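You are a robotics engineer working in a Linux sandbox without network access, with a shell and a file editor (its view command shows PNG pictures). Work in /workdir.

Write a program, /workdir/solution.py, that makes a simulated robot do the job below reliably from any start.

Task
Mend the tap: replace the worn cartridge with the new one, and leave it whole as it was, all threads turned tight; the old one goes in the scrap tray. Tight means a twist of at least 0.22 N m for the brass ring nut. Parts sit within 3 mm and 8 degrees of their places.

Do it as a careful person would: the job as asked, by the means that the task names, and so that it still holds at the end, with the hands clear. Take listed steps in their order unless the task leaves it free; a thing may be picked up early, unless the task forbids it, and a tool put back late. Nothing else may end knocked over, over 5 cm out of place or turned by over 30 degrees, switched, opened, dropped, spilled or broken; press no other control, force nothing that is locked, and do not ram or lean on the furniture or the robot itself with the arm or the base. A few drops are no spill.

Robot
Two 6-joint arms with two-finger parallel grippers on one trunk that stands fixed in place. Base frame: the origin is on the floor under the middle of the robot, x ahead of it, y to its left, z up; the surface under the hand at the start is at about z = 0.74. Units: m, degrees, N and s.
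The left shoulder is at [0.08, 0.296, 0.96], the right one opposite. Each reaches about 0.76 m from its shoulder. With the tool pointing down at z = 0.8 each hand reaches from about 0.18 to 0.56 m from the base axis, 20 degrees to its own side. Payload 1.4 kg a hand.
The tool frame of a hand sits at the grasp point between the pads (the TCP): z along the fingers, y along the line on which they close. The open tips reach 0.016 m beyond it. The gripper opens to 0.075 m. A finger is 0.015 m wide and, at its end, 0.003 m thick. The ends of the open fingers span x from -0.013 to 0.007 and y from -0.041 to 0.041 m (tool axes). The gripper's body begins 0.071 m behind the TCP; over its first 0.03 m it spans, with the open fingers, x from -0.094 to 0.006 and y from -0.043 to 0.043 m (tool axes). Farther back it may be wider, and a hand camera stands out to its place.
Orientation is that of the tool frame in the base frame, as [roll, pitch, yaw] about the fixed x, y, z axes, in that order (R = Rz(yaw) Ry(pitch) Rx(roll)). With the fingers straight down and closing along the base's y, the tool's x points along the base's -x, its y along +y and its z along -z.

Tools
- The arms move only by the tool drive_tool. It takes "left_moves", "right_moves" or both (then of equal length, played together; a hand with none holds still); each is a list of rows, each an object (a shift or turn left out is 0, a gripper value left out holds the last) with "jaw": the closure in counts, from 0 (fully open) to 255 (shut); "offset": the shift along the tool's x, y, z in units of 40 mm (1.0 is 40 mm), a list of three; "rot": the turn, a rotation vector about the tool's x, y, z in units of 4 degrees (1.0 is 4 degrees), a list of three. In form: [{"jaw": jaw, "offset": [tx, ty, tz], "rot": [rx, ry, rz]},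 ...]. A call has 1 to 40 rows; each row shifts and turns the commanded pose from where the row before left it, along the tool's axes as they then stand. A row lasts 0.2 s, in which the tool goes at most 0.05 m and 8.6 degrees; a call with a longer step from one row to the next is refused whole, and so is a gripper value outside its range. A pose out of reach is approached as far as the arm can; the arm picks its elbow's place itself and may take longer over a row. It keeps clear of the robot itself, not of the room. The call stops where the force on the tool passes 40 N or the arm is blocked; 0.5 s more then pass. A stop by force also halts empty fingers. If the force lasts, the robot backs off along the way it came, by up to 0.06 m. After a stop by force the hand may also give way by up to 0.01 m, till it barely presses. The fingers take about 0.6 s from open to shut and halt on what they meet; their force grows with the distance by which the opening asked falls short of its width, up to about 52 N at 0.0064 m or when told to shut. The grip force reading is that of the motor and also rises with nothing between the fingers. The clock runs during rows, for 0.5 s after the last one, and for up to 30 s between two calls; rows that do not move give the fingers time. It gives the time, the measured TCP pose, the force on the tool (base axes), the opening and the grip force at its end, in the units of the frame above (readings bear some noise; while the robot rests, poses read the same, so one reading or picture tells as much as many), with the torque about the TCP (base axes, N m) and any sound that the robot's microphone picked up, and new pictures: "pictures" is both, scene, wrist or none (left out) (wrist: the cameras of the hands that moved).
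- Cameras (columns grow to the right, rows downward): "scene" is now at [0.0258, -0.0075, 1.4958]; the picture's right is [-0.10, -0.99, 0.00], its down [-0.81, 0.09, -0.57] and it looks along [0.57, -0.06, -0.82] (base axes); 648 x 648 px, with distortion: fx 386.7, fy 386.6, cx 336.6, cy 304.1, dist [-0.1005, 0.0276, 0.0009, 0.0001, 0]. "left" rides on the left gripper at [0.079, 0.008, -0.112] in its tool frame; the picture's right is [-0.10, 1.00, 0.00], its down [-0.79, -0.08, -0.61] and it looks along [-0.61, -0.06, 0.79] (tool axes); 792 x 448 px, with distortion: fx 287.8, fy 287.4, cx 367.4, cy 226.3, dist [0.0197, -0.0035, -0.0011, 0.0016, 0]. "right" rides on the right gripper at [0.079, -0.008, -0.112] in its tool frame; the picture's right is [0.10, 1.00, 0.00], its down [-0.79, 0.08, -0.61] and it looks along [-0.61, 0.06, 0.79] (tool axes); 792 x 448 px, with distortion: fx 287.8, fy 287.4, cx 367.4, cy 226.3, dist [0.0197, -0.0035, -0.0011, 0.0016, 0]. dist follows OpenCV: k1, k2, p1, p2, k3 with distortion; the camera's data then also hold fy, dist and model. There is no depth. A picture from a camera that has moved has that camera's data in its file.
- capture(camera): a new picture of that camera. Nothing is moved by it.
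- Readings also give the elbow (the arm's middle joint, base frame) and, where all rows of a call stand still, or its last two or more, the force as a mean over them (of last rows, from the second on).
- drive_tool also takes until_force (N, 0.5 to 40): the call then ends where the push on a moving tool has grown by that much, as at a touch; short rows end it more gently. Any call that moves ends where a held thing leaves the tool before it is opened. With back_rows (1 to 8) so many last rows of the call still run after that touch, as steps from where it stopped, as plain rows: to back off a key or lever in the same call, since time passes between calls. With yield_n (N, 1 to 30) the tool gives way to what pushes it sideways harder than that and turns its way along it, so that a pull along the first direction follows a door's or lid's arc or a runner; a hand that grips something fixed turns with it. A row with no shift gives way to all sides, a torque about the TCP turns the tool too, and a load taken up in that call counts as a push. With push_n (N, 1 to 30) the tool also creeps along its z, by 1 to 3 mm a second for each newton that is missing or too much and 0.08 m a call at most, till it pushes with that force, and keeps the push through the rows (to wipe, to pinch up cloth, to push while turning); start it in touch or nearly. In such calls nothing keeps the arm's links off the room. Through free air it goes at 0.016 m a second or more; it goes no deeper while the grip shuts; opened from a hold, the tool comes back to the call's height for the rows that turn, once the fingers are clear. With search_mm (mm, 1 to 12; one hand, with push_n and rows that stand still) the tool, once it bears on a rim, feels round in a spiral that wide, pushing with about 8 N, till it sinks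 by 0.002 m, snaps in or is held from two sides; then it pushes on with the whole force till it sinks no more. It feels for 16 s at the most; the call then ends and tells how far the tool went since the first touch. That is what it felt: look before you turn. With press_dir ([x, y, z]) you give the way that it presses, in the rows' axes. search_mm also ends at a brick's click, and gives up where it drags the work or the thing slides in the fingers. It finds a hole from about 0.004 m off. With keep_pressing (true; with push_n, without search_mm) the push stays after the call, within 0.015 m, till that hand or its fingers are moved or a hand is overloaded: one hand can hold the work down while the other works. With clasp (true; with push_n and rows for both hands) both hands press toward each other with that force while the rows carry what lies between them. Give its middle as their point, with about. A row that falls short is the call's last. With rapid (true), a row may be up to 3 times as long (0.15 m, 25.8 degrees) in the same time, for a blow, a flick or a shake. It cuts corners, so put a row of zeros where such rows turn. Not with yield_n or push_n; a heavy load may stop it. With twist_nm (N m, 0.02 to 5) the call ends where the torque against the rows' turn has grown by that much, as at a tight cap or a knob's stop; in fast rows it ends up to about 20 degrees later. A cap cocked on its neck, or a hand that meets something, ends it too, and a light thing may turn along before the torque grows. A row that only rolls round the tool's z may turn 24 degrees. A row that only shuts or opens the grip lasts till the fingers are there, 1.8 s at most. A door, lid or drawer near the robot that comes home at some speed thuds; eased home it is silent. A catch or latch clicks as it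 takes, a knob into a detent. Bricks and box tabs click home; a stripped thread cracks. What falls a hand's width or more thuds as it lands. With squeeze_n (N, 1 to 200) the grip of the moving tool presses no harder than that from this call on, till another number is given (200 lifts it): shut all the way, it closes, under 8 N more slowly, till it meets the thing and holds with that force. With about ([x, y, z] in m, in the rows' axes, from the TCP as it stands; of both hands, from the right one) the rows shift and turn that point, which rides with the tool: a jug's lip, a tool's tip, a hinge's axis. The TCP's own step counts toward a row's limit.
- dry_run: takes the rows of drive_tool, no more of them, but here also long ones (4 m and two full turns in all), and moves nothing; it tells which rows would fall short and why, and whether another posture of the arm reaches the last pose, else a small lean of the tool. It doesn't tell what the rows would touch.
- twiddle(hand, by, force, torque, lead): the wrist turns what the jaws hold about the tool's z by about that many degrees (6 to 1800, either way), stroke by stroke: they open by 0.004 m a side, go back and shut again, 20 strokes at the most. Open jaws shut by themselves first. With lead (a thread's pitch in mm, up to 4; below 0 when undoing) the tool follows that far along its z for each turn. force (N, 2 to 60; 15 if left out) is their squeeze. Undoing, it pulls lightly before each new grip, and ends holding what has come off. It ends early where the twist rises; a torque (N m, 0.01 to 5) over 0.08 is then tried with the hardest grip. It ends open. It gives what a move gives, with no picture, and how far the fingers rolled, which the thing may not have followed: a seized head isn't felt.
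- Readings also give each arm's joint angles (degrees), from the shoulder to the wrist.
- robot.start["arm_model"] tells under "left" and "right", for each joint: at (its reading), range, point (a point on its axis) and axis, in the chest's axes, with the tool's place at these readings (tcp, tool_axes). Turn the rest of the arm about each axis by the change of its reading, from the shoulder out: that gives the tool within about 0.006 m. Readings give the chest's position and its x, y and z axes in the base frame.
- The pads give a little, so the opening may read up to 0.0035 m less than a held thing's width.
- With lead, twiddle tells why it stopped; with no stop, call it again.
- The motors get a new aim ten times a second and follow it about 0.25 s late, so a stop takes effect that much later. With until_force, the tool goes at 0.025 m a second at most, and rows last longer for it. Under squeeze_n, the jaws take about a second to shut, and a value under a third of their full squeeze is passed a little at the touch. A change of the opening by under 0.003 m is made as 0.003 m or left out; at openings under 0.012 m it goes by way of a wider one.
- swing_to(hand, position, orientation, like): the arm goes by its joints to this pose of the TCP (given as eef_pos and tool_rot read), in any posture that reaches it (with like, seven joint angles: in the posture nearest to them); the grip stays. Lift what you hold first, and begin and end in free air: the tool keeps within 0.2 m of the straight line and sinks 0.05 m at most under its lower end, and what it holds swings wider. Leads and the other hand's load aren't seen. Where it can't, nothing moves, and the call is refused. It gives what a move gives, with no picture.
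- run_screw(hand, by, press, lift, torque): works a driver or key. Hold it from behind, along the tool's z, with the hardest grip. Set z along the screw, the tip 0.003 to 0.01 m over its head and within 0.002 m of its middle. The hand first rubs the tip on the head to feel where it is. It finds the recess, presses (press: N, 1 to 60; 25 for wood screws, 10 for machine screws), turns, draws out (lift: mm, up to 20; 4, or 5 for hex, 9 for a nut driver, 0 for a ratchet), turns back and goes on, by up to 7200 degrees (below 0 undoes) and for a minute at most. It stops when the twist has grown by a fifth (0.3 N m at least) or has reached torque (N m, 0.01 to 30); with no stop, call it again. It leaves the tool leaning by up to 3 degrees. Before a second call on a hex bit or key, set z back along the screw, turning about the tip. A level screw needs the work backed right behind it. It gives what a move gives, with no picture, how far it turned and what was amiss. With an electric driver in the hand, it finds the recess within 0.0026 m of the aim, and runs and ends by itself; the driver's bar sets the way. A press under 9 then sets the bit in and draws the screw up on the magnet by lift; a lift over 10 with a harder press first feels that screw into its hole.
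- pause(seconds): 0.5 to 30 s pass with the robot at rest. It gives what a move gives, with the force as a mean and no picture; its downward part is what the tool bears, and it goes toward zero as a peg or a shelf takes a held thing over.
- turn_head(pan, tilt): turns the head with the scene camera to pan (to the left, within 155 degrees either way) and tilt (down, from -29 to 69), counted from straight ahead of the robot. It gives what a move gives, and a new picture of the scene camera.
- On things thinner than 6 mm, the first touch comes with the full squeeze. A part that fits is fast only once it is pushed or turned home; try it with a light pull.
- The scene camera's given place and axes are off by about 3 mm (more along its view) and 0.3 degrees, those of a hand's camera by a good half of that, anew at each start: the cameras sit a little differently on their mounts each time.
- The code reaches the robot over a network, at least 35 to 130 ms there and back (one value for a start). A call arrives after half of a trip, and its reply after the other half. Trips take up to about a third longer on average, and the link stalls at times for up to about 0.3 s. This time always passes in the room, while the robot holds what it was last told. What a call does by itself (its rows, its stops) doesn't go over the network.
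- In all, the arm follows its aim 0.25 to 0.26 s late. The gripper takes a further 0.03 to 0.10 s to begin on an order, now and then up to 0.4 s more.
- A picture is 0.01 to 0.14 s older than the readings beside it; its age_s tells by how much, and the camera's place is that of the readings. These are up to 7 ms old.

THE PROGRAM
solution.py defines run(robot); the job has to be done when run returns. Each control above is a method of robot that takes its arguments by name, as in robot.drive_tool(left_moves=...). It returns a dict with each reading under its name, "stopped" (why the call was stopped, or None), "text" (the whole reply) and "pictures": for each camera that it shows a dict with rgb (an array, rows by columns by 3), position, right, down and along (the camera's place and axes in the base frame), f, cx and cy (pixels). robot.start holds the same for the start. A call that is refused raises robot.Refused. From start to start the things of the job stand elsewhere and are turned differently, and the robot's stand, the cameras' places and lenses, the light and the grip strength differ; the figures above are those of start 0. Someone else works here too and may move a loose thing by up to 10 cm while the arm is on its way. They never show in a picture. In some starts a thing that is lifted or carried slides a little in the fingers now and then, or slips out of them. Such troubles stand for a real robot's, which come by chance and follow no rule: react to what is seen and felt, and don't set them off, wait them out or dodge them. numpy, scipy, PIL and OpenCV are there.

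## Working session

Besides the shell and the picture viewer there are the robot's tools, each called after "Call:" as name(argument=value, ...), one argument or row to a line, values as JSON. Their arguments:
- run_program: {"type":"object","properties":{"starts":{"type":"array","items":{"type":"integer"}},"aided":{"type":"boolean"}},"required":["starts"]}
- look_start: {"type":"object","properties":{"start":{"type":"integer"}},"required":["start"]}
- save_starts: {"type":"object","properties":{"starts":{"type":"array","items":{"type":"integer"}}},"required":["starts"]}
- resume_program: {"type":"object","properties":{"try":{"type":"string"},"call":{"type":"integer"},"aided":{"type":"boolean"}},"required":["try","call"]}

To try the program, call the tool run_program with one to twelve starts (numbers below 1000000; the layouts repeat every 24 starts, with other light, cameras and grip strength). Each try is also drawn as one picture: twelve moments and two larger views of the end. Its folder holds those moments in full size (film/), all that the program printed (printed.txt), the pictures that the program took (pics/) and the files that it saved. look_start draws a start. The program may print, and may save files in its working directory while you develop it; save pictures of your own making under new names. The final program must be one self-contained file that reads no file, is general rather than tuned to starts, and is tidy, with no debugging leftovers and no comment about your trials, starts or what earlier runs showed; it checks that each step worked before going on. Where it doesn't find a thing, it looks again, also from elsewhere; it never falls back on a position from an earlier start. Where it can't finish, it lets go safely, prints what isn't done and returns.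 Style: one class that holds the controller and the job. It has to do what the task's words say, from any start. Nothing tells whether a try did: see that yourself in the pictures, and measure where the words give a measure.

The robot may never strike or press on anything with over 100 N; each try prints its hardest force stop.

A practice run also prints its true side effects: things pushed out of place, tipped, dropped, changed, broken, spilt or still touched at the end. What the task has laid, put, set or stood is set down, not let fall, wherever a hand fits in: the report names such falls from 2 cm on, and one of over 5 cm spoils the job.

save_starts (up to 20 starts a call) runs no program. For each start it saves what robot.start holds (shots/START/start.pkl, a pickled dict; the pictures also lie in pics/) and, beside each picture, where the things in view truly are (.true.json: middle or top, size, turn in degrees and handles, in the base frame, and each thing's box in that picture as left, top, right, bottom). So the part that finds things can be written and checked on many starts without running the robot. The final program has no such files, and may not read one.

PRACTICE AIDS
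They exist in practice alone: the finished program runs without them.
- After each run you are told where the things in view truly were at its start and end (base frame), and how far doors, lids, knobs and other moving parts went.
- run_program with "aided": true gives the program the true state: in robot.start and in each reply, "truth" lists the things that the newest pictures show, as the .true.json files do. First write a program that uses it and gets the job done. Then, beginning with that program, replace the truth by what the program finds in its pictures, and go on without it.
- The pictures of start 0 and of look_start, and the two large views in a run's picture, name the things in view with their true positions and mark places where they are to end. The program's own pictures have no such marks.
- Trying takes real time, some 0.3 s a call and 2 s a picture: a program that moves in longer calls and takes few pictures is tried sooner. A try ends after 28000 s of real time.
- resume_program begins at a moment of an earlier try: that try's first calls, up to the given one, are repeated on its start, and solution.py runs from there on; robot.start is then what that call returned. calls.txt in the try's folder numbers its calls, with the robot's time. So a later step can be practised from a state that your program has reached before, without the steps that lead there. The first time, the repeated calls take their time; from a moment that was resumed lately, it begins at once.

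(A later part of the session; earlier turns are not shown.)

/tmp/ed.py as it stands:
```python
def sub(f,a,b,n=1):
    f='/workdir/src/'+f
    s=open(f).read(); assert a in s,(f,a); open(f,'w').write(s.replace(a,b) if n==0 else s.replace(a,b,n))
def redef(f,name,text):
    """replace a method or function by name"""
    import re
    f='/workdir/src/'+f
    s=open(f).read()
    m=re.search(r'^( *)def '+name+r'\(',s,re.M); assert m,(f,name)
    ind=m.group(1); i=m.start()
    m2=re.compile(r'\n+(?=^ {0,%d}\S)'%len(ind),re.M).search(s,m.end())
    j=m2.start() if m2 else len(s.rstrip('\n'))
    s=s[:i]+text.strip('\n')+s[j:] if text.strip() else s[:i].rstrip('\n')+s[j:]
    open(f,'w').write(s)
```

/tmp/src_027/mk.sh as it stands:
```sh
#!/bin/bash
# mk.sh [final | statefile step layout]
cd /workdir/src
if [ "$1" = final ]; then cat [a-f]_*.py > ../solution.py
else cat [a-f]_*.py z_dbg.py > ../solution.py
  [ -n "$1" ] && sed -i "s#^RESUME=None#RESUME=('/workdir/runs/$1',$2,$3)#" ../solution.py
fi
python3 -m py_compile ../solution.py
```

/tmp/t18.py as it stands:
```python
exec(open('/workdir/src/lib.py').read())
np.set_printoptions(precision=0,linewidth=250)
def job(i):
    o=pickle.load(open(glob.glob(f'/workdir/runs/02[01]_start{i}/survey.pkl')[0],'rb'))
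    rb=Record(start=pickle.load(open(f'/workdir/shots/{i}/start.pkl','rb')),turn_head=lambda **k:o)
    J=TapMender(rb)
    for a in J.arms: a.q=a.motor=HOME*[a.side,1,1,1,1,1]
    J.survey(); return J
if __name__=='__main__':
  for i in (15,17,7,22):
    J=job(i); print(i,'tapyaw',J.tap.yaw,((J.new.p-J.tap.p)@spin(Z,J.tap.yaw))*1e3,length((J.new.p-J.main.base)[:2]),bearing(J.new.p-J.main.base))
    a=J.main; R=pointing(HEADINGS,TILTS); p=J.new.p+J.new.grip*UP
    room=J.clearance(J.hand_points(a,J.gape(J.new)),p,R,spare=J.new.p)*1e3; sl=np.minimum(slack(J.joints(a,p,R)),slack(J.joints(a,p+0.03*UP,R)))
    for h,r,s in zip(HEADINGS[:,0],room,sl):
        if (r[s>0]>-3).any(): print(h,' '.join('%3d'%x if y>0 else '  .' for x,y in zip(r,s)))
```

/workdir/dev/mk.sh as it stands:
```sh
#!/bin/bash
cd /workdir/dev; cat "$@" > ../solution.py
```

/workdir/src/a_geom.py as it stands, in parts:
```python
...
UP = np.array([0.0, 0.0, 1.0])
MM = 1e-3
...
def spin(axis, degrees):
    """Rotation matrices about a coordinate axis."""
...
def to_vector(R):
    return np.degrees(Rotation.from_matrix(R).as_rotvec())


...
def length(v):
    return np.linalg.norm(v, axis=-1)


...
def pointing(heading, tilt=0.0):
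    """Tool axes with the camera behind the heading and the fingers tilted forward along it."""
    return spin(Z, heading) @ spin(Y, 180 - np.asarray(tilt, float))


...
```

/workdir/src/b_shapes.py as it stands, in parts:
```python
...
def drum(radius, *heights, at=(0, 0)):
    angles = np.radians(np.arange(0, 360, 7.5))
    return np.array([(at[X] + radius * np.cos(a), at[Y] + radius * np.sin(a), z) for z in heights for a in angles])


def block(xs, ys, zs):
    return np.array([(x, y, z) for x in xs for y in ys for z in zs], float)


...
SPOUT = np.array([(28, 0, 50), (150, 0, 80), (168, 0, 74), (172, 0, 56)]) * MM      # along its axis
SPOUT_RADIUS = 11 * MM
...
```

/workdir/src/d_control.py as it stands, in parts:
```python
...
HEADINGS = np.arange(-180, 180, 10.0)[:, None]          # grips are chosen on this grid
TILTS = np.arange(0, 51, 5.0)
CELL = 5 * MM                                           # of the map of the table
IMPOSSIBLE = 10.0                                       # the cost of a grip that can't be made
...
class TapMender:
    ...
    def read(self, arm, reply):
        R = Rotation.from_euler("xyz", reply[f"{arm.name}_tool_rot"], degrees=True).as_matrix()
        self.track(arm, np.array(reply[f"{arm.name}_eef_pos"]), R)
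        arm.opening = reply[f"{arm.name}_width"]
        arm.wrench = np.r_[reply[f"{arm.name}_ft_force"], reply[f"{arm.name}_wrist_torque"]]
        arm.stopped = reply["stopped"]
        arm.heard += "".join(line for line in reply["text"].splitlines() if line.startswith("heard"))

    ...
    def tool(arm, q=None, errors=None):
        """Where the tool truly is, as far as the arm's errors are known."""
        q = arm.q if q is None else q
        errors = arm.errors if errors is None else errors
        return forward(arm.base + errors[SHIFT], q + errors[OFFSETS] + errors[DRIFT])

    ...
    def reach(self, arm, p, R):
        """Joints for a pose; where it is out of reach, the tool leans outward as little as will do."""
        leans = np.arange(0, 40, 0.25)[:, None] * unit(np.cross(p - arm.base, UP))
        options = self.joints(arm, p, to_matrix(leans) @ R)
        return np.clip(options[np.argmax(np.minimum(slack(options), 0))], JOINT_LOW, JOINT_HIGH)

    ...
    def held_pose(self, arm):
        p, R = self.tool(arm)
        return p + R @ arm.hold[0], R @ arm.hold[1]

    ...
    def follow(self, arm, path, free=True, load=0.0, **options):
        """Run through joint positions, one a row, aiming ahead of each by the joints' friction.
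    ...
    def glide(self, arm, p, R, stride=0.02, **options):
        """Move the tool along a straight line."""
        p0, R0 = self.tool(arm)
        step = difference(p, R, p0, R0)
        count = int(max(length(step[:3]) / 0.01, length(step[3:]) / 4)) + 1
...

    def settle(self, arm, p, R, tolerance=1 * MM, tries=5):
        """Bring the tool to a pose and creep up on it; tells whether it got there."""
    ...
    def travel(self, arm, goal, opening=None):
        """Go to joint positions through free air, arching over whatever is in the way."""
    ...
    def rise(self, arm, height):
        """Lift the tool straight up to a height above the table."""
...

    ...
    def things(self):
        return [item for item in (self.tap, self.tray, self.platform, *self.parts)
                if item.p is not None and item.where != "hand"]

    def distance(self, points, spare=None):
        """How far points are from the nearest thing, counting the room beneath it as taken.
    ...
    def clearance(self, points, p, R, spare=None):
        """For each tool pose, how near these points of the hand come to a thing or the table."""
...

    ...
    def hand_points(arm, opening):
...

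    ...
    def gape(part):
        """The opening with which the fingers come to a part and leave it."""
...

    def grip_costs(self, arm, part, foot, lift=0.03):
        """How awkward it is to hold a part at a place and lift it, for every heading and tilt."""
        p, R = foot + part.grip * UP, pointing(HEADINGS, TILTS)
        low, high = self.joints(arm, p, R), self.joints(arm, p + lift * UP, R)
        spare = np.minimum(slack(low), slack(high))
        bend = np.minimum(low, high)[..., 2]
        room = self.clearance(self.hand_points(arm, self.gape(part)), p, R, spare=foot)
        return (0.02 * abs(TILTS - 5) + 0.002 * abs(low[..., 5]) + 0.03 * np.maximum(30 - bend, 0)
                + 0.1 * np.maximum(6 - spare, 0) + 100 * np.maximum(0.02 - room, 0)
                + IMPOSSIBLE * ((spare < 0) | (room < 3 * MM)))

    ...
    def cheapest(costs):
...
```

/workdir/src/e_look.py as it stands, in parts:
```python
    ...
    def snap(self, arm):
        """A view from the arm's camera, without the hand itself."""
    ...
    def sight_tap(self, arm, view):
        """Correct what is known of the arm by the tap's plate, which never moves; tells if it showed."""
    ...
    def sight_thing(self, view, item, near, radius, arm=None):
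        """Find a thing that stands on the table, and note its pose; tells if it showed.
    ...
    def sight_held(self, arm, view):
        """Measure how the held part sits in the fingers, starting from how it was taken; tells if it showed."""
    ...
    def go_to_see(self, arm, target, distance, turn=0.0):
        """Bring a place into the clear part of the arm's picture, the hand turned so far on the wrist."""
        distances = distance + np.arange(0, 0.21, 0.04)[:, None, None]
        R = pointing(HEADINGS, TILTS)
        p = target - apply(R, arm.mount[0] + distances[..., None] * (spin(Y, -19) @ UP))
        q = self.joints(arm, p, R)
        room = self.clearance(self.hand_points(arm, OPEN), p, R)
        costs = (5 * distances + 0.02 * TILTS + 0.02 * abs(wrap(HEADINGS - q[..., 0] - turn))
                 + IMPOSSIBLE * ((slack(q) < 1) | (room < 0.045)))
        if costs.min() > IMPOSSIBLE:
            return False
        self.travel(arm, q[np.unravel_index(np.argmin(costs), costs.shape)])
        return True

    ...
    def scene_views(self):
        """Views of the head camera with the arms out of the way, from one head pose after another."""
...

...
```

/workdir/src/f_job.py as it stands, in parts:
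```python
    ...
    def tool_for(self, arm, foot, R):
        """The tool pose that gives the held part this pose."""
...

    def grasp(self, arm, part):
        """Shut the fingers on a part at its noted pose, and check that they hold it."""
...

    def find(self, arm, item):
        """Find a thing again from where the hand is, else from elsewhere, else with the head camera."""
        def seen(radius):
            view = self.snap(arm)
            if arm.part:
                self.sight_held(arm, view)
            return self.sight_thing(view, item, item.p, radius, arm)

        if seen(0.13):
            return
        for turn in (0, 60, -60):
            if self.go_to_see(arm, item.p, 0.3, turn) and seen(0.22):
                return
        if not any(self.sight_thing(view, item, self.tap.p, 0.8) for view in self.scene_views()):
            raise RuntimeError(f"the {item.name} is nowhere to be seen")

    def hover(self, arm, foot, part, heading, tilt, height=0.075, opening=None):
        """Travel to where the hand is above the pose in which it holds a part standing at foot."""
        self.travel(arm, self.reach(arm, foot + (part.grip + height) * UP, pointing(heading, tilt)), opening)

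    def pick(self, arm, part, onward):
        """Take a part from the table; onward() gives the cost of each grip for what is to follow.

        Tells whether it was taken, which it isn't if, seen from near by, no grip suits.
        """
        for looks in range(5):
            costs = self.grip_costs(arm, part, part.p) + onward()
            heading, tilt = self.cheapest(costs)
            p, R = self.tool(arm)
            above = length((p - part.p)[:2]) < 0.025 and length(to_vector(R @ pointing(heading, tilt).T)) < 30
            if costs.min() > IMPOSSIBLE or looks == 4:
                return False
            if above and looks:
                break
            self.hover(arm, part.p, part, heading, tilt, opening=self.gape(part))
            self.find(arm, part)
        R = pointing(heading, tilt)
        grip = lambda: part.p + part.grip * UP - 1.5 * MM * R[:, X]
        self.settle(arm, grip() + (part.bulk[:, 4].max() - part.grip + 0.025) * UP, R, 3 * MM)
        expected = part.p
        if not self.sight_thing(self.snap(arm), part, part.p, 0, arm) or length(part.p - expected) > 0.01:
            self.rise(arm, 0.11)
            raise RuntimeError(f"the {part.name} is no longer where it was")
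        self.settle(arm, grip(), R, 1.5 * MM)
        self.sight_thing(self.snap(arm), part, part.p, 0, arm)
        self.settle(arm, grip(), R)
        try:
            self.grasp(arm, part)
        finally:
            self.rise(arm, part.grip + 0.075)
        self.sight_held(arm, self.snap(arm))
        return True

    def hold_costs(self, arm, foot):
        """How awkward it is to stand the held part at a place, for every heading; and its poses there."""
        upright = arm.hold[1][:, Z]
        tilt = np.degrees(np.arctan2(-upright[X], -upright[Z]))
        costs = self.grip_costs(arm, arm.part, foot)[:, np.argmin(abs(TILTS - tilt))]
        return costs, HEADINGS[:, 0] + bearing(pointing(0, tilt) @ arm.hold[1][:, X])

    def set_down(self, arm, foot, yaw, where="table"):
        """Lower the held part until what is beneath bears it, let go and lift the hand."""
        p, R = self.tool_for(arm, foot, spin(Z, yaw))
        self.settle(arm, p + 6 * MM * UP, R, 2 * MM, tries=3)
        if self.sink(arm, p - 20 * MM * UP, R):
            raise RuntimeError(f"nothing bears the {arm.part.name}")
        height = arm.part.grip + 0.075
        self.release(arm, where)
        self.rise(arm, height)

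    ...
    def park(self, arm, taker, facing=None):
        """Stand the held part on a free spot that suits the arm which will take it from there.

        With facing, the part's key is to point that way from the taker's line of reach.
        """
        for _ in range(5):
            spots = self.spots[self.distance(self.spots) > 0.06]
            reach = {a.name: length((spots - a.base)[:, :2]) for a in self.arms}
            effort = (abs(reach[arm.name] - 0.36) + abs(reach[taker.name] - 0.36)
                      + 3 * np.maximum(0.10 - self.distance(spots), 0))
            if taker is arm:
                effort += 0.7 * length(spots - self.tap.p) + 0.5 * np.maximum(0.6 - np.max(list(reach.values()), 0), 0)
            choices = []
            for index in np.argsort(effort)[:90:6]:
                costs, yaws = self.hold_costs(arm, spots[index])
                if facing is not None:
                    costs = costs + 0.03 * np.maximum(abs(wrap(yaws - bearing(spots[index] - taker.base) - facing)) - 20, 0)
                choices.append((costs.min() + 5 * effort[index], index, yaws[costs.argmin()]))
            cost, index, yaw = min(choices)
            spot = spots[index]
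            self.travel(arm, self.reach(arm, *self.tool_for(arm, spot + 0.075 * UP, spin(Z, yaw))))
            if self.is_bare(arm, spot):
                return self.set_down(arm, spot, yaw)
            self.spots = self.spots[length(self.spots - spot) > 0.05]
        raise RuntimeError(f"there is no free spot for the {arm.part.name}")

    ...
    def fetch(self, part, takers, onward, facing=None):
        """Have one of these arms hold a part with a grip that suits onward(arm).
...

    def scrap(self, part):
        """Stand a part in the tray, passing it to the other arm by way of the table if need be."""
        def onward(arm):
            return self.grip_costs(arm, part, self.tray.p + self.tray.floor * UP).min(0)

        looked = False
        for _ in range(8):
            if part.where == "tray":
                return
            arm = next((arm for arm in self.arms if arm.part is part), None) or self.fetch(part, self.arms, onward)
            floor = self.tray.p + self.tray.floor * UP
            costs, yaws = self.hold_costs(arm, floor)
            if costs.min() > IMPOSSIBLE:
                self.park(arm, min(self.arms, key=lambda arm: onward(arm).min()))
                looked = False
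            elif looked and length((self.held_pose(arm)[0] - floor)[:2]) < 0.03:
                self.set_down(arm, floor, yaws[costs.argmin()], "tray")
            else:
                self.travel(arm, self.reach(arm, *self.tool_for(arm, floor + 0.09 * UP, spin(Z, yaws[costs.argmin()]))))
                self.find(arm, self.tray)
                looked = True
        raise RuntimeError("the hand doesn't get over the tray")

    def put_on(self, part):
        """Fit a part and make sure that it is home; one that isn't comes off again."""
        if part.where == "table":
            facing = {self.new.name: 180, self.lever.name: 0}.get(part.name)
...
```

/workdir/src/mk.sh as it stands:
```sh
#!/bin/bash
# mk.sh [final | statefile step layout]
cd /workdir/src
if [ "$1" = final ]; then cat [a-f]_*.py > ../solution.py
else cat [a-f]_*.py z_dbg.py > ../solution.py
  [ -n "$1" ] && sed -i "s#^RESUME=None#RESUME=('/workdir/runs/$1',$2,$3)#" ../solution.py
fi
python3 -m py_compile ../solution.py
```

```bash
cd /workdir; sed -i 's/    J.survey(); return J/    J.survey()\n    for x in J.parts[:4]: x.p=None\n    return J/' /tmp/t18.py; python3 /tmp/t18.py | head -22
```

```text
15 tapyaw 315.015823576764 [128.  27.   0.] 0.37784665037801174 29.788256105098316
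40.0   2   0  -3  -7 -10 -10 -10 -10 -10  -9  -9
50.0   2   0  -2  -4  -6 -10 -10 -10  -9  -8  -9
17 tapyaw 269.69038295195315 [134. -31.   0.] 0.44170793413627674 -24.132520859301486
-20.0  -5  -6  -7  -9 -10 -10  -8  -5  -2  -3  -3
-10.0  -8  -9 -10 -10  -8  -5  -2   0   2   1   1
0.0  -9  -8  -6  -4  -3   0   2   5   7   6   6
10.0  -7  -9 -10 -10  -8  -6  -3  -1   1   1   0
7 tapyaw 270.16070346691134 [155.  37.   0.] 0.4834081688643895 -12.84102890894628
-30.0   .   0  -2  -4  -7 -10 -10  -9 -10 -10  -9
-20.0   .   5   2  -1  -4  -8 -10 -10  -9  -8  -9
-10.0   .  10   7   4   0  -1  -4  -4  -6  -8 -10
0.0   .  13   9   6   2  -1  -5  -8 -10 -10  -9
10.0   .   5   2   0  -3  -6 -10 -10  -9 -10  -9
20.0   .  -1  -4  -7 -10  -9 -10 -10  -9  -8  -9
22 tapyaw 270.01808030865334 [162. -47.   0.] 0.4773913789364591 -26.05913161389959
-140.0   8   6   4   2   .   .   .   .   .   .   .
-130.0   1  -1  -3  -5  -7  -9  -9   .   .   .   .
-60.0  -8  -8  -9 -10 -10  -8  -7  -6  -4  -3  -2
-50.0  -7  -8 -10 -10  -9  -7  -6  -4  -2   0   1
-40.0   . -10 -10  -8  -7  -5  -3  -1   0   3   4
-30.0   .  -8  -7  -9  -6  -2   0   2   5   7   7
```

```bash
cd /workdir; cat > /tmp/e1.py <<'E'
exec(open('/tmp/ed.py').read())
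sub('d_control.py',"TILTS = np.arange(0, 51, 5.0)","TILTS = np.arange(-15, 51, 5.0)")
sub('e_look.py',"0.02 * TILTS +","0.02 * abs(TILTS) +")
sub('d_control.py',"def grip_costs(self, arm, part, foot, lift=0.03):","def grip_costs(self, arm, part, foot, lift=0.03, spare=None):")
sub('d_control.py',"p, R, spare=foot)","p, R, foot if spare is None else spare)")
redef('f_job.py','find','''
    def find(self, arm, item):
        """Find a thing again: from where the hand is (then True is returned), from elsewhere, or by the head."""
        def seen(radius):
            view = self.snap(arm)
            if arm.part:
                self.sight_held(arm, view)
            if length(self.tool(arm)[0] - self.tap.p) < 0.22:
                self.sight_tap(arm, view)
            return self.sight_thing(view, item, item.p, radius, arm)

        if seen(0.13):
            return True
        if not (any(self.go_to_see(arm, item.p, 0.3, turn) and seen(0.22) for turn in (0, 60, -60, 100, -100))
                or any(self.sight_thing(view, item, self.tap.p, 0.8) for view in self.scene_views())):
            raise RuntimeError(f"the {item.name} is nowhere to be seen")
        return False
''')
redef('f_job.py','hover','')
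redef('f_job.py','pick','''
    def pick(self, arm, part, onward):
        """Take a part from the table; onward() gives the cost of each grip for what is to follow.

        Tells whether it was taken, which it isn't if, seen from near by, no grip suits.
        """
        def grip(height=0.0):
            return part.p + (part.grip + height) * UP - 1.5 * MM * R[:, X]

        hovered = None
        for _ in range(6):
            costs = self.grip_costs(arm, part, part.p) + onward()
            R = pointing(*self.cheapest(costs))
            if costs.min() > IMPOSSIBLE:
                return False
            if hovered and length(grip() - hovered[0]) < 0.025 and length(to_vector(R @ hovered[1].T)) < 30:
                break
            hovered = grip(), R
            self.travel(arm, self.reach(arm, grip(HOVER), R), self.gape(part))
            in_view = self.find(arm, part)
        else:
            return False
        if not in_view:
            self.travel(arm, self.reach(arm, grip(HOVER), R))
        self.settle(arm, grip(part.bulk[:, 4].max() - part.grip + 0.025), R, 2.5 * MM)
        expected = part.p
        seen = self.sight_thing(self.snap(arm), part, part.p, 0, arm)
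        if length(part.p - expected) > 0.01 or not (seen or self.distance(expected + 0.07 * UP, expected) < 0.04):
            self.rise(arm, part.grip + HOVER)
            raise RuntimeError(f"the {part.name} is no longer where it was")
        self.settle(arm, grip(), R, 1.5 * MM)
        self.sight_thing(self.snap(arm), part, part.p, 0, arm)
        self.settle(arm, grip(), R)
        self.grasp(arm, part)
        self.draw_away(arm)
        self.rise(arm, part.grip + HOVER)
        self.sight_held(arm, self.snap(arm))
        return True

    def draw_away(self, arm):
        """Where the held part stands close to something, shift it aside before it is lifted."""
        p, R = self.tool(arm)
        shifts = np.r_[[(0, 0, 4)], drum(10, 4)[::4]] * MM
        room = self.clearance(self.hand_points(arm, arm.opening), p + shifts, R)
        if room[0] < 6 * MM:
            self.glide(arm, p + shifts[np.argmax(room)], R)
''')
sub('d_control.py',"CELL = 5 * MM  ","HOVER = 75 * MM                                         # above a grip: for looking and carrying\nCELL = 5 * MM  ")
sub('f_job.py',"height = arm.part.grip + 0.075","height = arm.part.grip + HOVER")
sub('f_job.py',"spot + 0.075 * UP","spot + HOVER * UP")
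sub('f_job.py',"def hold_costs(self, arm, foot):","def hold_costs(self, arm, foot, spare=None):")
sub('f_job.py',"self.grip_costs(arm, arm.part, foot)[:,","self.grip_costs(arm, arm.part, foot, spare=spare)[:,")
redef('f_job.py','scrap','''
    def scrap(self, part):
        """Stand a part in the tray, passing it to the other arm by way of the table if need be."""
        def spots():
            return self.tray.p + block((0, -0.022, 0.022), (0,), (self.tray.floor,)) @ spin(Z, self.tray.yaw).T

        def onward(arm):
            return np.min([self.grip_costs(arm, part, spot, spare=self.tray.p) for spot in spots()], axis=(0, 1))

        looked = False
        for _ in range(8):
            arm = next((arm for arm in self.arms if arm.part is part), None) or self.fetch(part, self.arms, onward)
            costs, yaws = map(np.array, zip(*(self.hold_costs(arm, spot, self.tray.p) for spot in spots())))
            best = np.unravel_index(np.argmin(costs + [[0], [0.3], [0.3]]), costs.shape)
            spot, yaw = spots()[best[0]], yaws[best]
            if costs[best] > IMPOSSIBLE:
                self.park(arm, min(self.arms, key=lambda arm: onward(arm).min()))
                looked = False
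            elif looked and length((self.held_pose(arm)[0] - spot)[:2]) < 0.03:
                return self.set_down(arm, spot, yaw, "tray")
            else:
                self.travel(arm, self.reach(arm, *self.tool_for(arm, spot + HOVER * UP, spin(Z, yaw))))
                self.find(arm, self.tray)
                looked = True
        raise RuntimeError("the hand doesn't get over the tray")
''')
sub('d_control.py',"                if item.p is not None and item.where != \"hand\"]","                if item.p is not None and item.where != \"hand\"]")
E
python3 /tmp/e1.py; cd src; ./mk.sh; grep -n "hover" *.py
```

```text
f_job.py:73:        hovered = None
f_job.py:79:            if hovered and length(grip() - hovered[0]) < 0.025 and length(to_vector(R @ hovered[1].T)) < 30:
f_job.py:81:            hovered = grip(), R
```

```bash
cd /workdir; cat > /tmp/e1.py <<'E'
exec(open('/tmp/ed.py').read())
sub('f_job.py',"""        for _ in range(8):
            arm = next((arm for""","""        for _ in range(8):
            if part.where == "tray":
                return
            arm = next((arm for""")
sub('f_job.py',"""                return self.set_down(arm, spot, yaw, "tray")""","""                self.set_down(arm, spot, yaw, "tray")""")
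E
python3 /tmp/e1.py; cd src; ./mk.sh
```

```text
(no output)
```

Call:
run_program(
  starts=[15,17,7,9,2,5],
  aided=true,
)

```text
start 15: the program ran to its end; ended at 0 s after 0 calls; force stops 0; side effects: none; picture: runs/030_start15/film.png
truly, at the start (base frame, m): new cartridge middle [0.386, 0.489, 0.773], turned 79.0 degrees; chrome dome middle [0.276, 0.559, 0.832], turned -45.0 degrees; tap lever middle [0.299, 0.536, 0.871], turned -45.0 degrees; scrap tray top [0.58, 0.129, 0.744], turned -53.0 degrees; 60 mm tile wedge middle [0.576, -0.004, 0.746], turned -54.0 degrees
truly, at the end (base frame, m): new cartridge middle [0.386, 0.489, 0.773], turned 79.0 degrees; chrome dome middle [0.276, 0.559, 0.832], turned -45.0 degrees; tap lever middle [0.299, 0.536, 0.871], turned -45.0 degrees; scrap tray top [0.58, 0.129, 0.744], turned -53.0 degrees; 60 mm tile wedge middle [0.576, -0.004, 0.746], turned -54.0 degrees
#0 FAILED ).min(-1)
                      ~~~~~~~~~~~~~^^^^^^^^^^^^^^
  File "solution.py", line 684, in distance
    x, y, z = np.moveaxis((points - self.tap.p) @ spin(Z, self.tap.yaw), -1, 0)
                           ~~~~~~~^~~~~~~~~~~~
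TypeError: unsupported operand type(s) for -: 'float' and 'NoneType'

start 17: the program ran to its end; ended at 0 s after 0 calls; force stops 0; side effects: none; picture: runs/030_start17/film.png
truly, at the start (base frame, m): new cartridge middle [0.459, 0.117, 0.773], turned 130.0 degrees; chrome dome middle [0.49, 0.25, 0.832], turned -90.0 degrees; tap lever middle [0.49, 0.218, 0.871], turned -90.0 degrees; scrap tray top [0.577, -0.311, 0.744], turned -61.0 degrees; 60 mm tile wedge middle [0.305, -0.36, 0.746], turned -99.0 degrees; scrap tray middle [0.577, -0.311, 0.755], turned -61.0 degrees
truly, at the end (base frame, m): new cartridge middle [0.459, 0.117, 0.773], turned 130.0 degrees; chrome dome middle [0.49, 0.25, 0.832], turned -90.0 degrees; tap lever middle [0.49, 0.218, 0.871], turned -90.0 degrees; scrap tray top [0.577, -0.311, 0.744], turned -61.0 degrees; 60 mm tile wedge middle [0.305, -0.36, 0.746], turned -99.0 degrees; scrap tray middle [0.577, -0.311, 0.755], turned -61.0 degrees
#0 FAILED ).min(-1)
                      ~~~~~~~~~~~~~^^^^^^^^^^^^^^
  File "solution.py", line 684, in distance
    x, y, z = np.moveaxis((points - self.tap.p) @ spin(Z, self.tap.yaw), -1, 0)
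                           ~~~~~~~^~~~~~~~~~~~
TypeError: unsupported operand type(s) for -: 'float' and 'NoneType'

start 7: the program ran to its end; ended at 0 s after 0 calls; force stops 0; side effects: none; picture: runs/030_start7/film.png
truly, at the start (base frame, m): new cartridge middle [0.529, 0.197, 0.773], turned 127.0 degrees; chrome dome middle [0.49, 0.35, 0.832], turned -90.0 degrees; tap lever middle [0.49, 0.318, 0.871], turned -90.0 degrees; scrap tray top [0.445, -0.191, 0.744], turned -54.0 degrees; 60 mm tile wedge middle [0.305, -0.26, 0.746], turned -99.0 degrees; scrap tray middle [0.445, -0.191, 0.755], turned -54.0 degrees
truly, at the end (base frame, m): new cartridge middle [0.529, 0.197, 0.773], turned 127.0 degrees; chrome dome middle [0.49, 0.35, 0.832], turned -90.0 degrees; tap lever middle [0.49, 0.318, 0.871], turned -90.0 degrees; scrap tray top [0.445, -0.191, 0.744], turned -54.0 degrees; 60 mm tile wedge middle [0.305, -0.26, 0.746], turned -99.0 degrees; scrap tray middle [0.445, -0.191, 0.755], turned -54.0 degrees
#0 FAILED ).min(-1)
                      ~~~~~~~~~~~~~^^^^^^^^^^^^^^
  File "solution.py", line 684, in distance
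    x, y, z = np.moveaxis((points - self.tap.p) @ spin(Z, self.tap.yaw), -1, 0)
                           ~~~~~~~^~~~~~~~~~~~
TypeError: unsupported operand type(s) for -: 'float' and 'NoneType'

start 9: the program ran to its end; ended at 0 s after 0 calls; force stops 0; side effects: none; picture: runs/030_start9/film.png
truly, at the start (base frame, m): new cartridge middle [0.476, -0.414, 0.773], turned 31.0 degrees; chrome dome middle [0.523, -0.24, 0.832], turned -135.0 degrees; tap lever middle [0.5, -0.263, 0.871], turned -135.0 degrees; worn cartridge middle [0.522, -0.24, 0.838], turned -135.0 degrees; scrap tray top [0.373, -0.356, 0.744], turned 150.0 degrees; scrap tray middle [0.373, -0.356, 0.755], turned 150.0 degrees; leaflet middle [0.601, -0.613, 0.873], turned -148.0 degrees
truly, at the end (base frame, m): new cartridge middle [0.476, -0.414, 0.773], turned 31.0 degrees; chrome dome middle [0.523, -0.24, 0.832], turned -135.0 degrees; tap lever middle [0.5, -0.263, 0.871], turned -135.0 degrees; worn cartridge middle [0.522, -0.24, 0.838], turned -135.0 degrees; scrap tray top [0.373, -0.356, 0.744], turned 150.0 degrees; scrap tray middle [0.373, -0.356, 0.755], turned 150.0 degrees; leaflet middle [0.601, -0.613, 0.873], turned -148.0 degrees
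#0 FAILED ).min(-1)
                      ~~~~~~~~~~~~~^^^^^^^^^^^^^^
  File "solution.py", line 684, in distance
    x, y, z = np.moveaxis((points - self.tap.p) @ spin(Z, self.tap.yaw), -1, 0)
                           ~~~~~~~^~~~~~~~~~~~
TypeError: unsupported operand type(s) for -: 'float' and 'NoneType'

start 2: the program ran to its end; ended at 0 s after 0 calls; force stops 0; side effects: none; picture: runs/030_start2/film.png
truly, at the start (base frame, m): new cartridge middle [0.45, -0.106, 0.773], turned -122.0 degrees; chrome dome middle [0.54, 0.3, 0.832], turned -90.0 degrees; tap lever middle [0.54, 0.268, 0.871], turned -90.0 degrees; scrap tray top [0.492, -0.274, 0.744], turned -99.0 degrees; 60 mm tile wedge middle [0.355, -0.31, 0.746], turned -99.0 degrees; scrap tray middle [0.492, -0.274, 0.755], turned -99.0 degrees
truly, at the end (base frame, m): new cartridge middle [0.45, -0.106, 0.773], turned -122.0 degrees; chrome dome middle [0.54, 0.3, 0.832], turned -90.0 degrees; tap lever middle [0.54, 0.268, 0.871], turned -90.0 degrees; scrap tray top [0.492, -0.274, 0.744], turned -99.0 degrees; 60 mm tile wedge middle [0.355, -0.31, 0.746], turned -99.0 degrees; scrap tray middle [0.492, -0.274, 0.755], turned -99.0 degrees
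#0 FAILED ).min(-1)
                      ~~~~~~~~~~~~~^^^^^^^^^^^^^^
  File "solution.py", line 684, in distance
    x, y, z = np.moveaxis((points - self.tap.p) @ spin(Z, self.tap.yaw), -1, 0)
                           ~~~~~~~^~~~~~~~~~~~
TypeError: unsupported operand type(s) for -: 'float' and 'NoneType'

start 5: the program ran to its end; ended at 0 s after 0 calls; force stops 0; side effects: none; picture: runs/030_start5/film.png
truly, at the start (base frame, m): new cartridge middle [0.607, 0.148, 0.773], turned 115.0 degrees; chrome dome middle [0.49, 0.25, 0.832], turned -90.0 degrees; tap lever middle [0.49, 0.218, 0.871], turned -90.0 degrees; scrap tray top [0.56, -0.244, 0.744], turned -123.0 degrees; 60 mm tile wedge middle [0.305, -0.36, 0.746], turned -99.0 degrees; scrap tray middle [0.56, -0.244, 0.755], turned -123.0 degrees
truly, at the end (base frame, m): new cartridge middle [0.607, 0.148, 0.773], turned 115.0 degrees; chrome dome middle [0.49, 0.25, 0.832], turned -90.0 degrees; tap lever middle [0.49, 0.218, 0.871], turned -90.0 degrees; scrap tray top [0.56, -0.244, 0.744], turned -123.0 degrees; 60 mm tile wedge middle [0.305, -0.36, 0.746], turned -99.0 degrees; scrap tray middle [0.56, -0.244, 0.755], turned -123.0 degrees
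#0 FAILED ).min(-1)
                      ~~~~~~~~~~~~~^^^^^^^^^^^^^^
  File "solution.py", line 684, in distance
    x, y, z = np.moveaxis((points - self.tap.p) @ spin(Z, self.tap.yaw), -1, 0)
                           ~~~~~~~^~~~~~~~~~~~
TypeError: unsupported operand type(s) for -: 'float' and 'NoneType'
```

```bash
cd /workdir; cat > /tmp/e1.py <<'E'
exec(open('/tmp/ed.py').read())
redef('d_control.py','distance','''
    def distance(self, points, spare=None):
        """How far points are from the nearest thing, counting the room beneath it as taken.

        Things that stand at the spared place don't count.
        """
        room = np.full(points.shape[:-1], 1.0)
        if self.clutter:
            x, y, z = np.moveaxis(points - self.clutter.corner, -1, 0)
            cell = tuple(np.clip(np.rint([x / CELL, y / CELL]), 0, len(self.clutter.top) - 1).astype(int))
            room = np.maximum(self.clutter.aside[cell] - CELL, z - self.clutter.top[cell])
        for item in self.things():
            x, y, z = np.moveaxis((points - item.p) @ spin(Z, item.yaw), -1, 0)
            if item is self.tap:
                along = np.clip(x, *SPOUT[[0, -1], X])
                over = np.maximum(z - np.interp(along, SPOUT[:-1, X], SPOUT[:-1, Z]), 0)
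                room = np.minimum(room, np.sqrt((x - along) ** 2 + y ** 2 + over ** 2) - SPOUT_RADIUS)
            if spare is None or length((item.p - spare)[:2]) > 0.01:
                for middle, half_length, half_width, radius, top in item.bulk:
                    aside = np.hypot(np.maximum(abs(x - middle) - half_length, 0), np.maximum(abs(y) - half_width, 0))
                    room = np.minimum(room, np.maximum(aside - radius, z - top))
        return room
''')
E
python3 /tmp/e1.py; cd src; ./mk.sh
```

```text
(no output)
```

Call:
run_program(
  starts=[15],
  aided=true,
)

```text
start 15: the program ran to its end; ended at 19 s after 9 calls; force stops 0; side effects: none; picture: runs/031_start15/film.png
truly, at the start (base frame, m): new cartridge middle [0.386, 0.489, 0.773], turned 79.0 degrees; chrome dome middle [0.276, 0.559, 0.832], turned -45.0 degrees; tap lever middle [0.299, 0.536, 0.871], turned -45.0 degrees; scrap tray top [0.58, 0.129, 0.744], turned -53.0 degrees; 60 mm tile wedge middle [0.576, -0.004, 0.746], turned -54.0 degrees
truly, at the end (base frame, m): new cartridge middle [0.386, 0.489, 0.773], turned 79.0 degrees; chrome dome middle [0.276, 0.559, 0.832], turned -45.0 degrees; tap lever middle [0.299, 0.536, 0.871], turned -45.0 degrees; scrap tray top [0.58, 0.129, 0.744], turned -53.0 degrees; leaflet middle [0.689, 0.639, 0.873], turned -61.0 degrees
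#9 FAILED E + 0.015).min(-1)
                      ~~~~~~~~~~~~~^^^^^^^^^^^^^^
  File "solution.py", line 695, in distance
    if spare is None or length((item.p - spare)[:2]) > 0.01:
                                ~~~~~~~^~~~~~~
ValueError: operands could not be broadcast together with shapes (3,) (36,14)
```

```bash
cd /workdir/src; ./lg 031_start15 "scrap(worn" 70 'sight_tap|rise|> find|settle'
```

```text
(no output)
```

```bash
cd /workdir; ls; wc -l src/*.py; cat mk.sh
```

```text
__pycache__
dev
pics
runs
shots
solution.py
src
start0
  115 src/a_geom.py
  114 src/b_shapes.py
  215 src/c_vision.py
  288 src/d_control.py
  215 src/e_look.py
  556 src/f_job.py
   55 src/lib.py
   99 src/z_dbg.py
 1657 totalcat: mk.sh: No such file or directory
```

```bash
cd /workdir; cat src/a_geom.py src/b_shapes.py
```

```text
"""Mend a mixer tap: strip it, scrap the worn cartridge, fit the new one and rebuild it.

Lengths are metres and angles degrees, in the robot's base frame, unless a name says otherwise.
A pose is a position and a rotation matrix. A part's own frame sits in the middle of its foot,
with z up and x along its lever arm or key; the tap's frame has x along the spout.
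"""
from types import SimpleNamespace as Record

import cv2
import numpy as np
from scipy import ndimage
from scipy.spatial.transform import Rotation

X, Y, Z = 0, 1, 2
UP = np.array([0.0, 0.0, 1.0])
MM = 1e-3
TABLE = 0.74


# ---------------------------------------------------------------- geometry

def spin(axis, degrees):
    """Rotation matrices about a coordinate axis."""
    angle = np.radians(degrees)
    i, j = (axis + 1) % 3, (axis + 2) % 3
    R = np.zeros(np.shape(angle) + (3, 3))
    R[..., axis, axis] = 1
    R[..., i, i] = R[..., j, j] = np.cos(angle)
    R[..., j, i] = np.sin(angle)
    R[..., i, j] = -np.sin(angle)
    return R


def apply(R, v):
    return (R @ np.asarray(v, float)[..., None])[..., 0]


def to_vector(R):
    return np.degrees(Rotation.from_matrix(R).as_rotvec())


def to_matrix(vector):
    return Rotation.from_rotvec(np.radians(vector)).as_matrix()


def length(v):
    return np.linalg.norm(v, axis=-1)


def unit(v):
    return v / np.maximum(length(v), 1e-12)[..., None]


def wrap(degrees):
    return (degrees + 180) % 360 - 180


def bearing(v):
    return np.degrees(np.arctan2(v[..., Y], v[..., X]))


def pointing(heading, tilt=0.0):
    """Tool axes with the camera behind the heading and the fingers tilted forward along it."""
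    return spin(Z, heading) @ spin(Y, 180 - np.asarray(tilt, float))


def nudged(p, R, x):
    """A pose shifted by x[:3] and turned about its own origin by the rotation vector x[3:]."""
    return p + x[:3], to_matrix(x[3:]) @ R


def difference(p, R, p0, R0):
    return np.r_[p - p0, to_vector(R @ R0.T)]


# ---------------------------------------------------------------- the arms
# Joints: swing, shoulder, elbow bend, wrist pitch, wrist side, roll; alike for both arms.

LINKS = np.array([0.264, 0.2522, 0.074])
SHOULDER_OFFSET = 0.02
TCP_FROM_WRIST = np.array([0.044, 0.0, 0.1663])
JOINT_LOW = np.array([-140.0, -85.0, 20.0, -70.0, -84.0, -116.0])
JOINT_HIGH = np.array([140.0, 114.0, 150.0, 97.0, 84.0, 116.0])
FRICTION = np.array([0.48, 0.85, 0.3, 0.38, 0.45, 0.4])     # how far a joint trails its aim
BACKLASH = np.array([0.18, 0, 0, 0, 0, 0])                  # how far a link trails its motor
STIFFNESS = np.array([75.0, 80.0, 80.0, 10.0, 10.0, 10.0])  # N m per radian


def forward(base, q):
    pitch = np.radians(np.cumsum(q[..., 1:4], axis=-1))
    out, up = SHOULDER_OFFSET + np.sin(pitch) @ LINKS, np.cos(pitch) @ LINKS
    swing = spin(Z, q[..., 0])
    R = swing @ spin(Y, q[..., 1:4].sum(-1)) @ spin(X, q[..., 4]) @ spin(Z, q[..., 5])
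    return base + apply(swing, np.stack([out, 0 * out, up], -1)) + apply(R, TCP_FROM_WRIST), R


def inverse(base, p, R):
    """Joints for tool poses, elbow up; the elbow comes out straight where a pose is too far."""
    wrist = p - apply(R, TCP_FROM_WRIST) - base
    swing = bearing(wrist)
    M = spin(Z, -swing) @ R
    pitch = np.arctan2(M[..., 0, 2], M[..., 2, 2]) % (2 * np.pi)
    side = -np.arcsin(np.clip(M[..., 1, 2], -1, 1))
    roll = np.arctan2(M[..., 1, 0], M[..., 1, 1])
    upper, fore, last = LINKS
    out = length(wrist[..., :2]) - SHOULDER_OFFSET - last * np.sin(pitch)
    up = wrist[..., Z] - last * np.cos(pitch)
    elbow = np.arccos(np.clip((out ** 2 + up ** 2 - upper ** 2 - fore ** 2) / (2 * upper * fore), -1, 1))
    shoulder = np.arctan2(out, up) - np.arctan2(fore * np.sin(elbow), upper + fore * np.cos(elbow))
    return np.degrees(np.stack([np.radians(swing), shoulder, elbow, pitch - shoulder - elbow, side, roll], -1))


def slack(q):
    """Degrees left to the nearest joint limit."""
    return np.minimum(q - JOINT_LOW, JOINT_HIGH - q).min(-1)


# ---------------------------------------------------------------- the things (written in mm)
# A shape is a list of convex solids. The outline of a solid is looked for between its own tone
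# and the one around it; it is hidden by other solids of the same layer or a higher one.
# Chrome sides mirror the table, so of chrome parts only the grey top is modelled.

def drum(radius, *heights, at=(0, 0)):
    angles = np.radians(np.arange(0, 360, 7.5))
    return np.array([(at[X] + radius * np.cos(a), at[Y] + radius * np.sin(a), z) for z in heights for a in angles])


def block(xs, ys, zs):
    return np.array([(x, y, z) for x in xs for y in ys for z in zs], float)


def solid(points, tone=None, around=None, layer=0, skirt=0, faces=None):
    return Record(points=points * MM, tone=tone, around=around or f"not {tone}", layer=layer,
                  skirt=skirt * MM, faces=faces)


def thing(name, shape, radius, waist, bulk, period=0, **sizes):
    """A thing's model. waist: the height of its middle as it shows; period: the turn after which
    it looks the same (0 if round); bulk: rounded boxes (x, half length, half width, radius, top).
    Parts also have: seat, the height of their foot on the tap; rim, that at which they stall if
    offered off-centre; clear, that at which they are free of the tap; grip, the height of the TCP
    over their foot; width, between the fingers; and, for pressing on them with the fingertips,
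    crown, the height of their top, and hole, the opening that straddles its middle.
    """
    return Record(name=name, shape=shape, radius=radius * MM, waist=waist * MM, bulk=np.array(bulk) * MM,
                  period=period, p=None, yaw=0.0, where="table", **{k: v * MM for k, v in sizes.items()})


def boxes(item):
    """The corners of the rounded boxes that a thing fills, in its own frame."""
    ring = drum(1, 0)[3::6]
    return [np.concatenate([(x, 0, z) + np.sign(ring) * (half_length, half_width, 0) + radius * ring for z in (0, top)])
            for x, half_length, half_width, radius, top in item.bulk]


def tap_model():
    plate = solid(block((-74.7, 74.7), (-64.7, 64.7), (18,)), "plate", "table", skirt=18)
    washers = [solid(drum(8, 18, 19.3, at=(x, y)), "grey", "plate", layer=1) for x in (-60, 60) for y in (-50, 50)]
    body = solid(drum(28, 18, 85), layer=2)
    bulk = [(0, 75, 65, 0, 24), (0, 0, 0, 27, 85)]
    return thing("tap", [plate, *washers, body], 70, 18, bulk, period=180)


def tray_model():
    shape = [solid(np.r_[block((-63, 63), (-48, 48), (0,)), block((-65, 65), (-50, 50), (30,))], "red")]
    return thing("scrap tray", shape, 57, 15, [(0, 65, 50, 0, 30)], period=180, floor=4)


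def lever_model():
    handle = np.r_[block((6,), (-7, 7), (26,)), block((86,), (-7, 7), (31,))]
    shape = [solid(drum(20.3, 20), "grey"), solid(handle, "grey")]
    return thing("lever", shape, 20, 20, [(0, 0, 0, 21, 26), (45, 34, 0, 8, 33)], period=360,
                 seat=114, rim=129, clear=139, grip=20, width=41, crown=26, hole=8)


def dome_model():
    shape = [solid(drum(25.8, 31), "grey"), solid(drum(13.5, 34), "not grey", "grey", layer=1)]
    return thing("dome", shape, 26, 31, [(0, 0, 0, 27, 34)],
                 seat=75, rim=103, clear=139, grip=20, width=52.5, crown=34, hole=31)


def nut_model():
    return thing("ring nut", [solid(np.r_[drum(23.1, 0.5, 24.5), drum(21, 27)], "brass")], 24, 15, [(0, 0, 0, 24, 27)],
                 seat=76, rim=98, clear=139, grip=20, width=46)


def cartridge_model(name, colour, keyed):
    shape = [solid(drum(17.5, 0, 32.6), colour), solid(drum(12, 32.6, 46), colour)]
    if keyed:
        shape += [solid(block((-4.5, 4.5), (-4.5, 4.5), (46, 66)), "grey", layer=1),
                  solid(block((17.2, 19.5), (-4, 4), (9, 29)), f"not {colour}", colour, layer=1, faces=(1, 0, 0))]
    return thing(name, shape, 19, 22, [(0, 0, 0, 19, 46), (0, 0, 0, 7, 66)], period=360 * keyed,
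                 seat=65, rim=85, clear=93, grip=40.5, width=34, crown=46, hole=15)


SPOUT = np.array([(28, 0, 50), (150, 0, 80), (168, 0, 74), (172, 0, 56)]) * MM      # along its axis
SPOUT_RADIUS = 11 * MM
KEY_SLOT = -90                                              # bearing of the key's slot from the spout
THREAD_PITCH = 1.5 * MM
THREAD_LENGTH = 1080                                        # degrees from the nut's seat till it is free
OVER_TAP = 168 * MM                                         # height at which the empty hand clears the tap
OPEN = 75 * MM
FINGERTIP = 16 * MM                                         # beyond the TCP


def hand_solids(opening):
    """The fingers' ends and roots and the gripper's body, as points in the tool frame."""
    half = opening / 2 / MM
    sections = [block((front, back), (half, half + thick), (z,)) for z, front, back, thick in (
        (16, -3, 6, 3.5), (0, -15, 8, 7), (-17, -30, 10, 11), (-28, -47, 10, 15), (-36, -62, 10, 19),
        (-42, -78, 10, 23), (-47, -94, 10, 26), (-71, -94, 10, 26))]
    fingers = [np.concatenate(piece) * [1, side, 1] for piece in (sections[:4], sections[3:]) for side in (1, -1)]
    return [points * MM for points in (*fingers, block((-94, -40, 12), (-48, 0, 48), (-67, -97)))]


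def tubes(chain, radius):
    """Hulls round the stretches between these points."""
    ball = np.r_[drum(1, -0.45, 0.45), drum(0.5, -1, 1)] * radius
    return [np.r_[a + ball, b + ball] for a, b in zip(chain, chain[1:])]


def arm_solids(base, q):
    """Generous hulls round an arm's upper arm, forearm and hand."""
    pitch = np.radians(np.cumsum(q[1:3]))
    links = np.c_[np.sin(pitch), [0, 0], np.cos(pitch)] * LINKS[:2, None] @ spin(Z, q[0]).T
    return tubes([base - 0.05 * UP, *(base + np.cumsum(links, axis=0)), forward(base, q)[0]], 0.07)


WRIST = np.r_[block((45, 100), (-25, 25), (-100,)), block((-100, 10), (-50, 50), (-200,))] * MM
```

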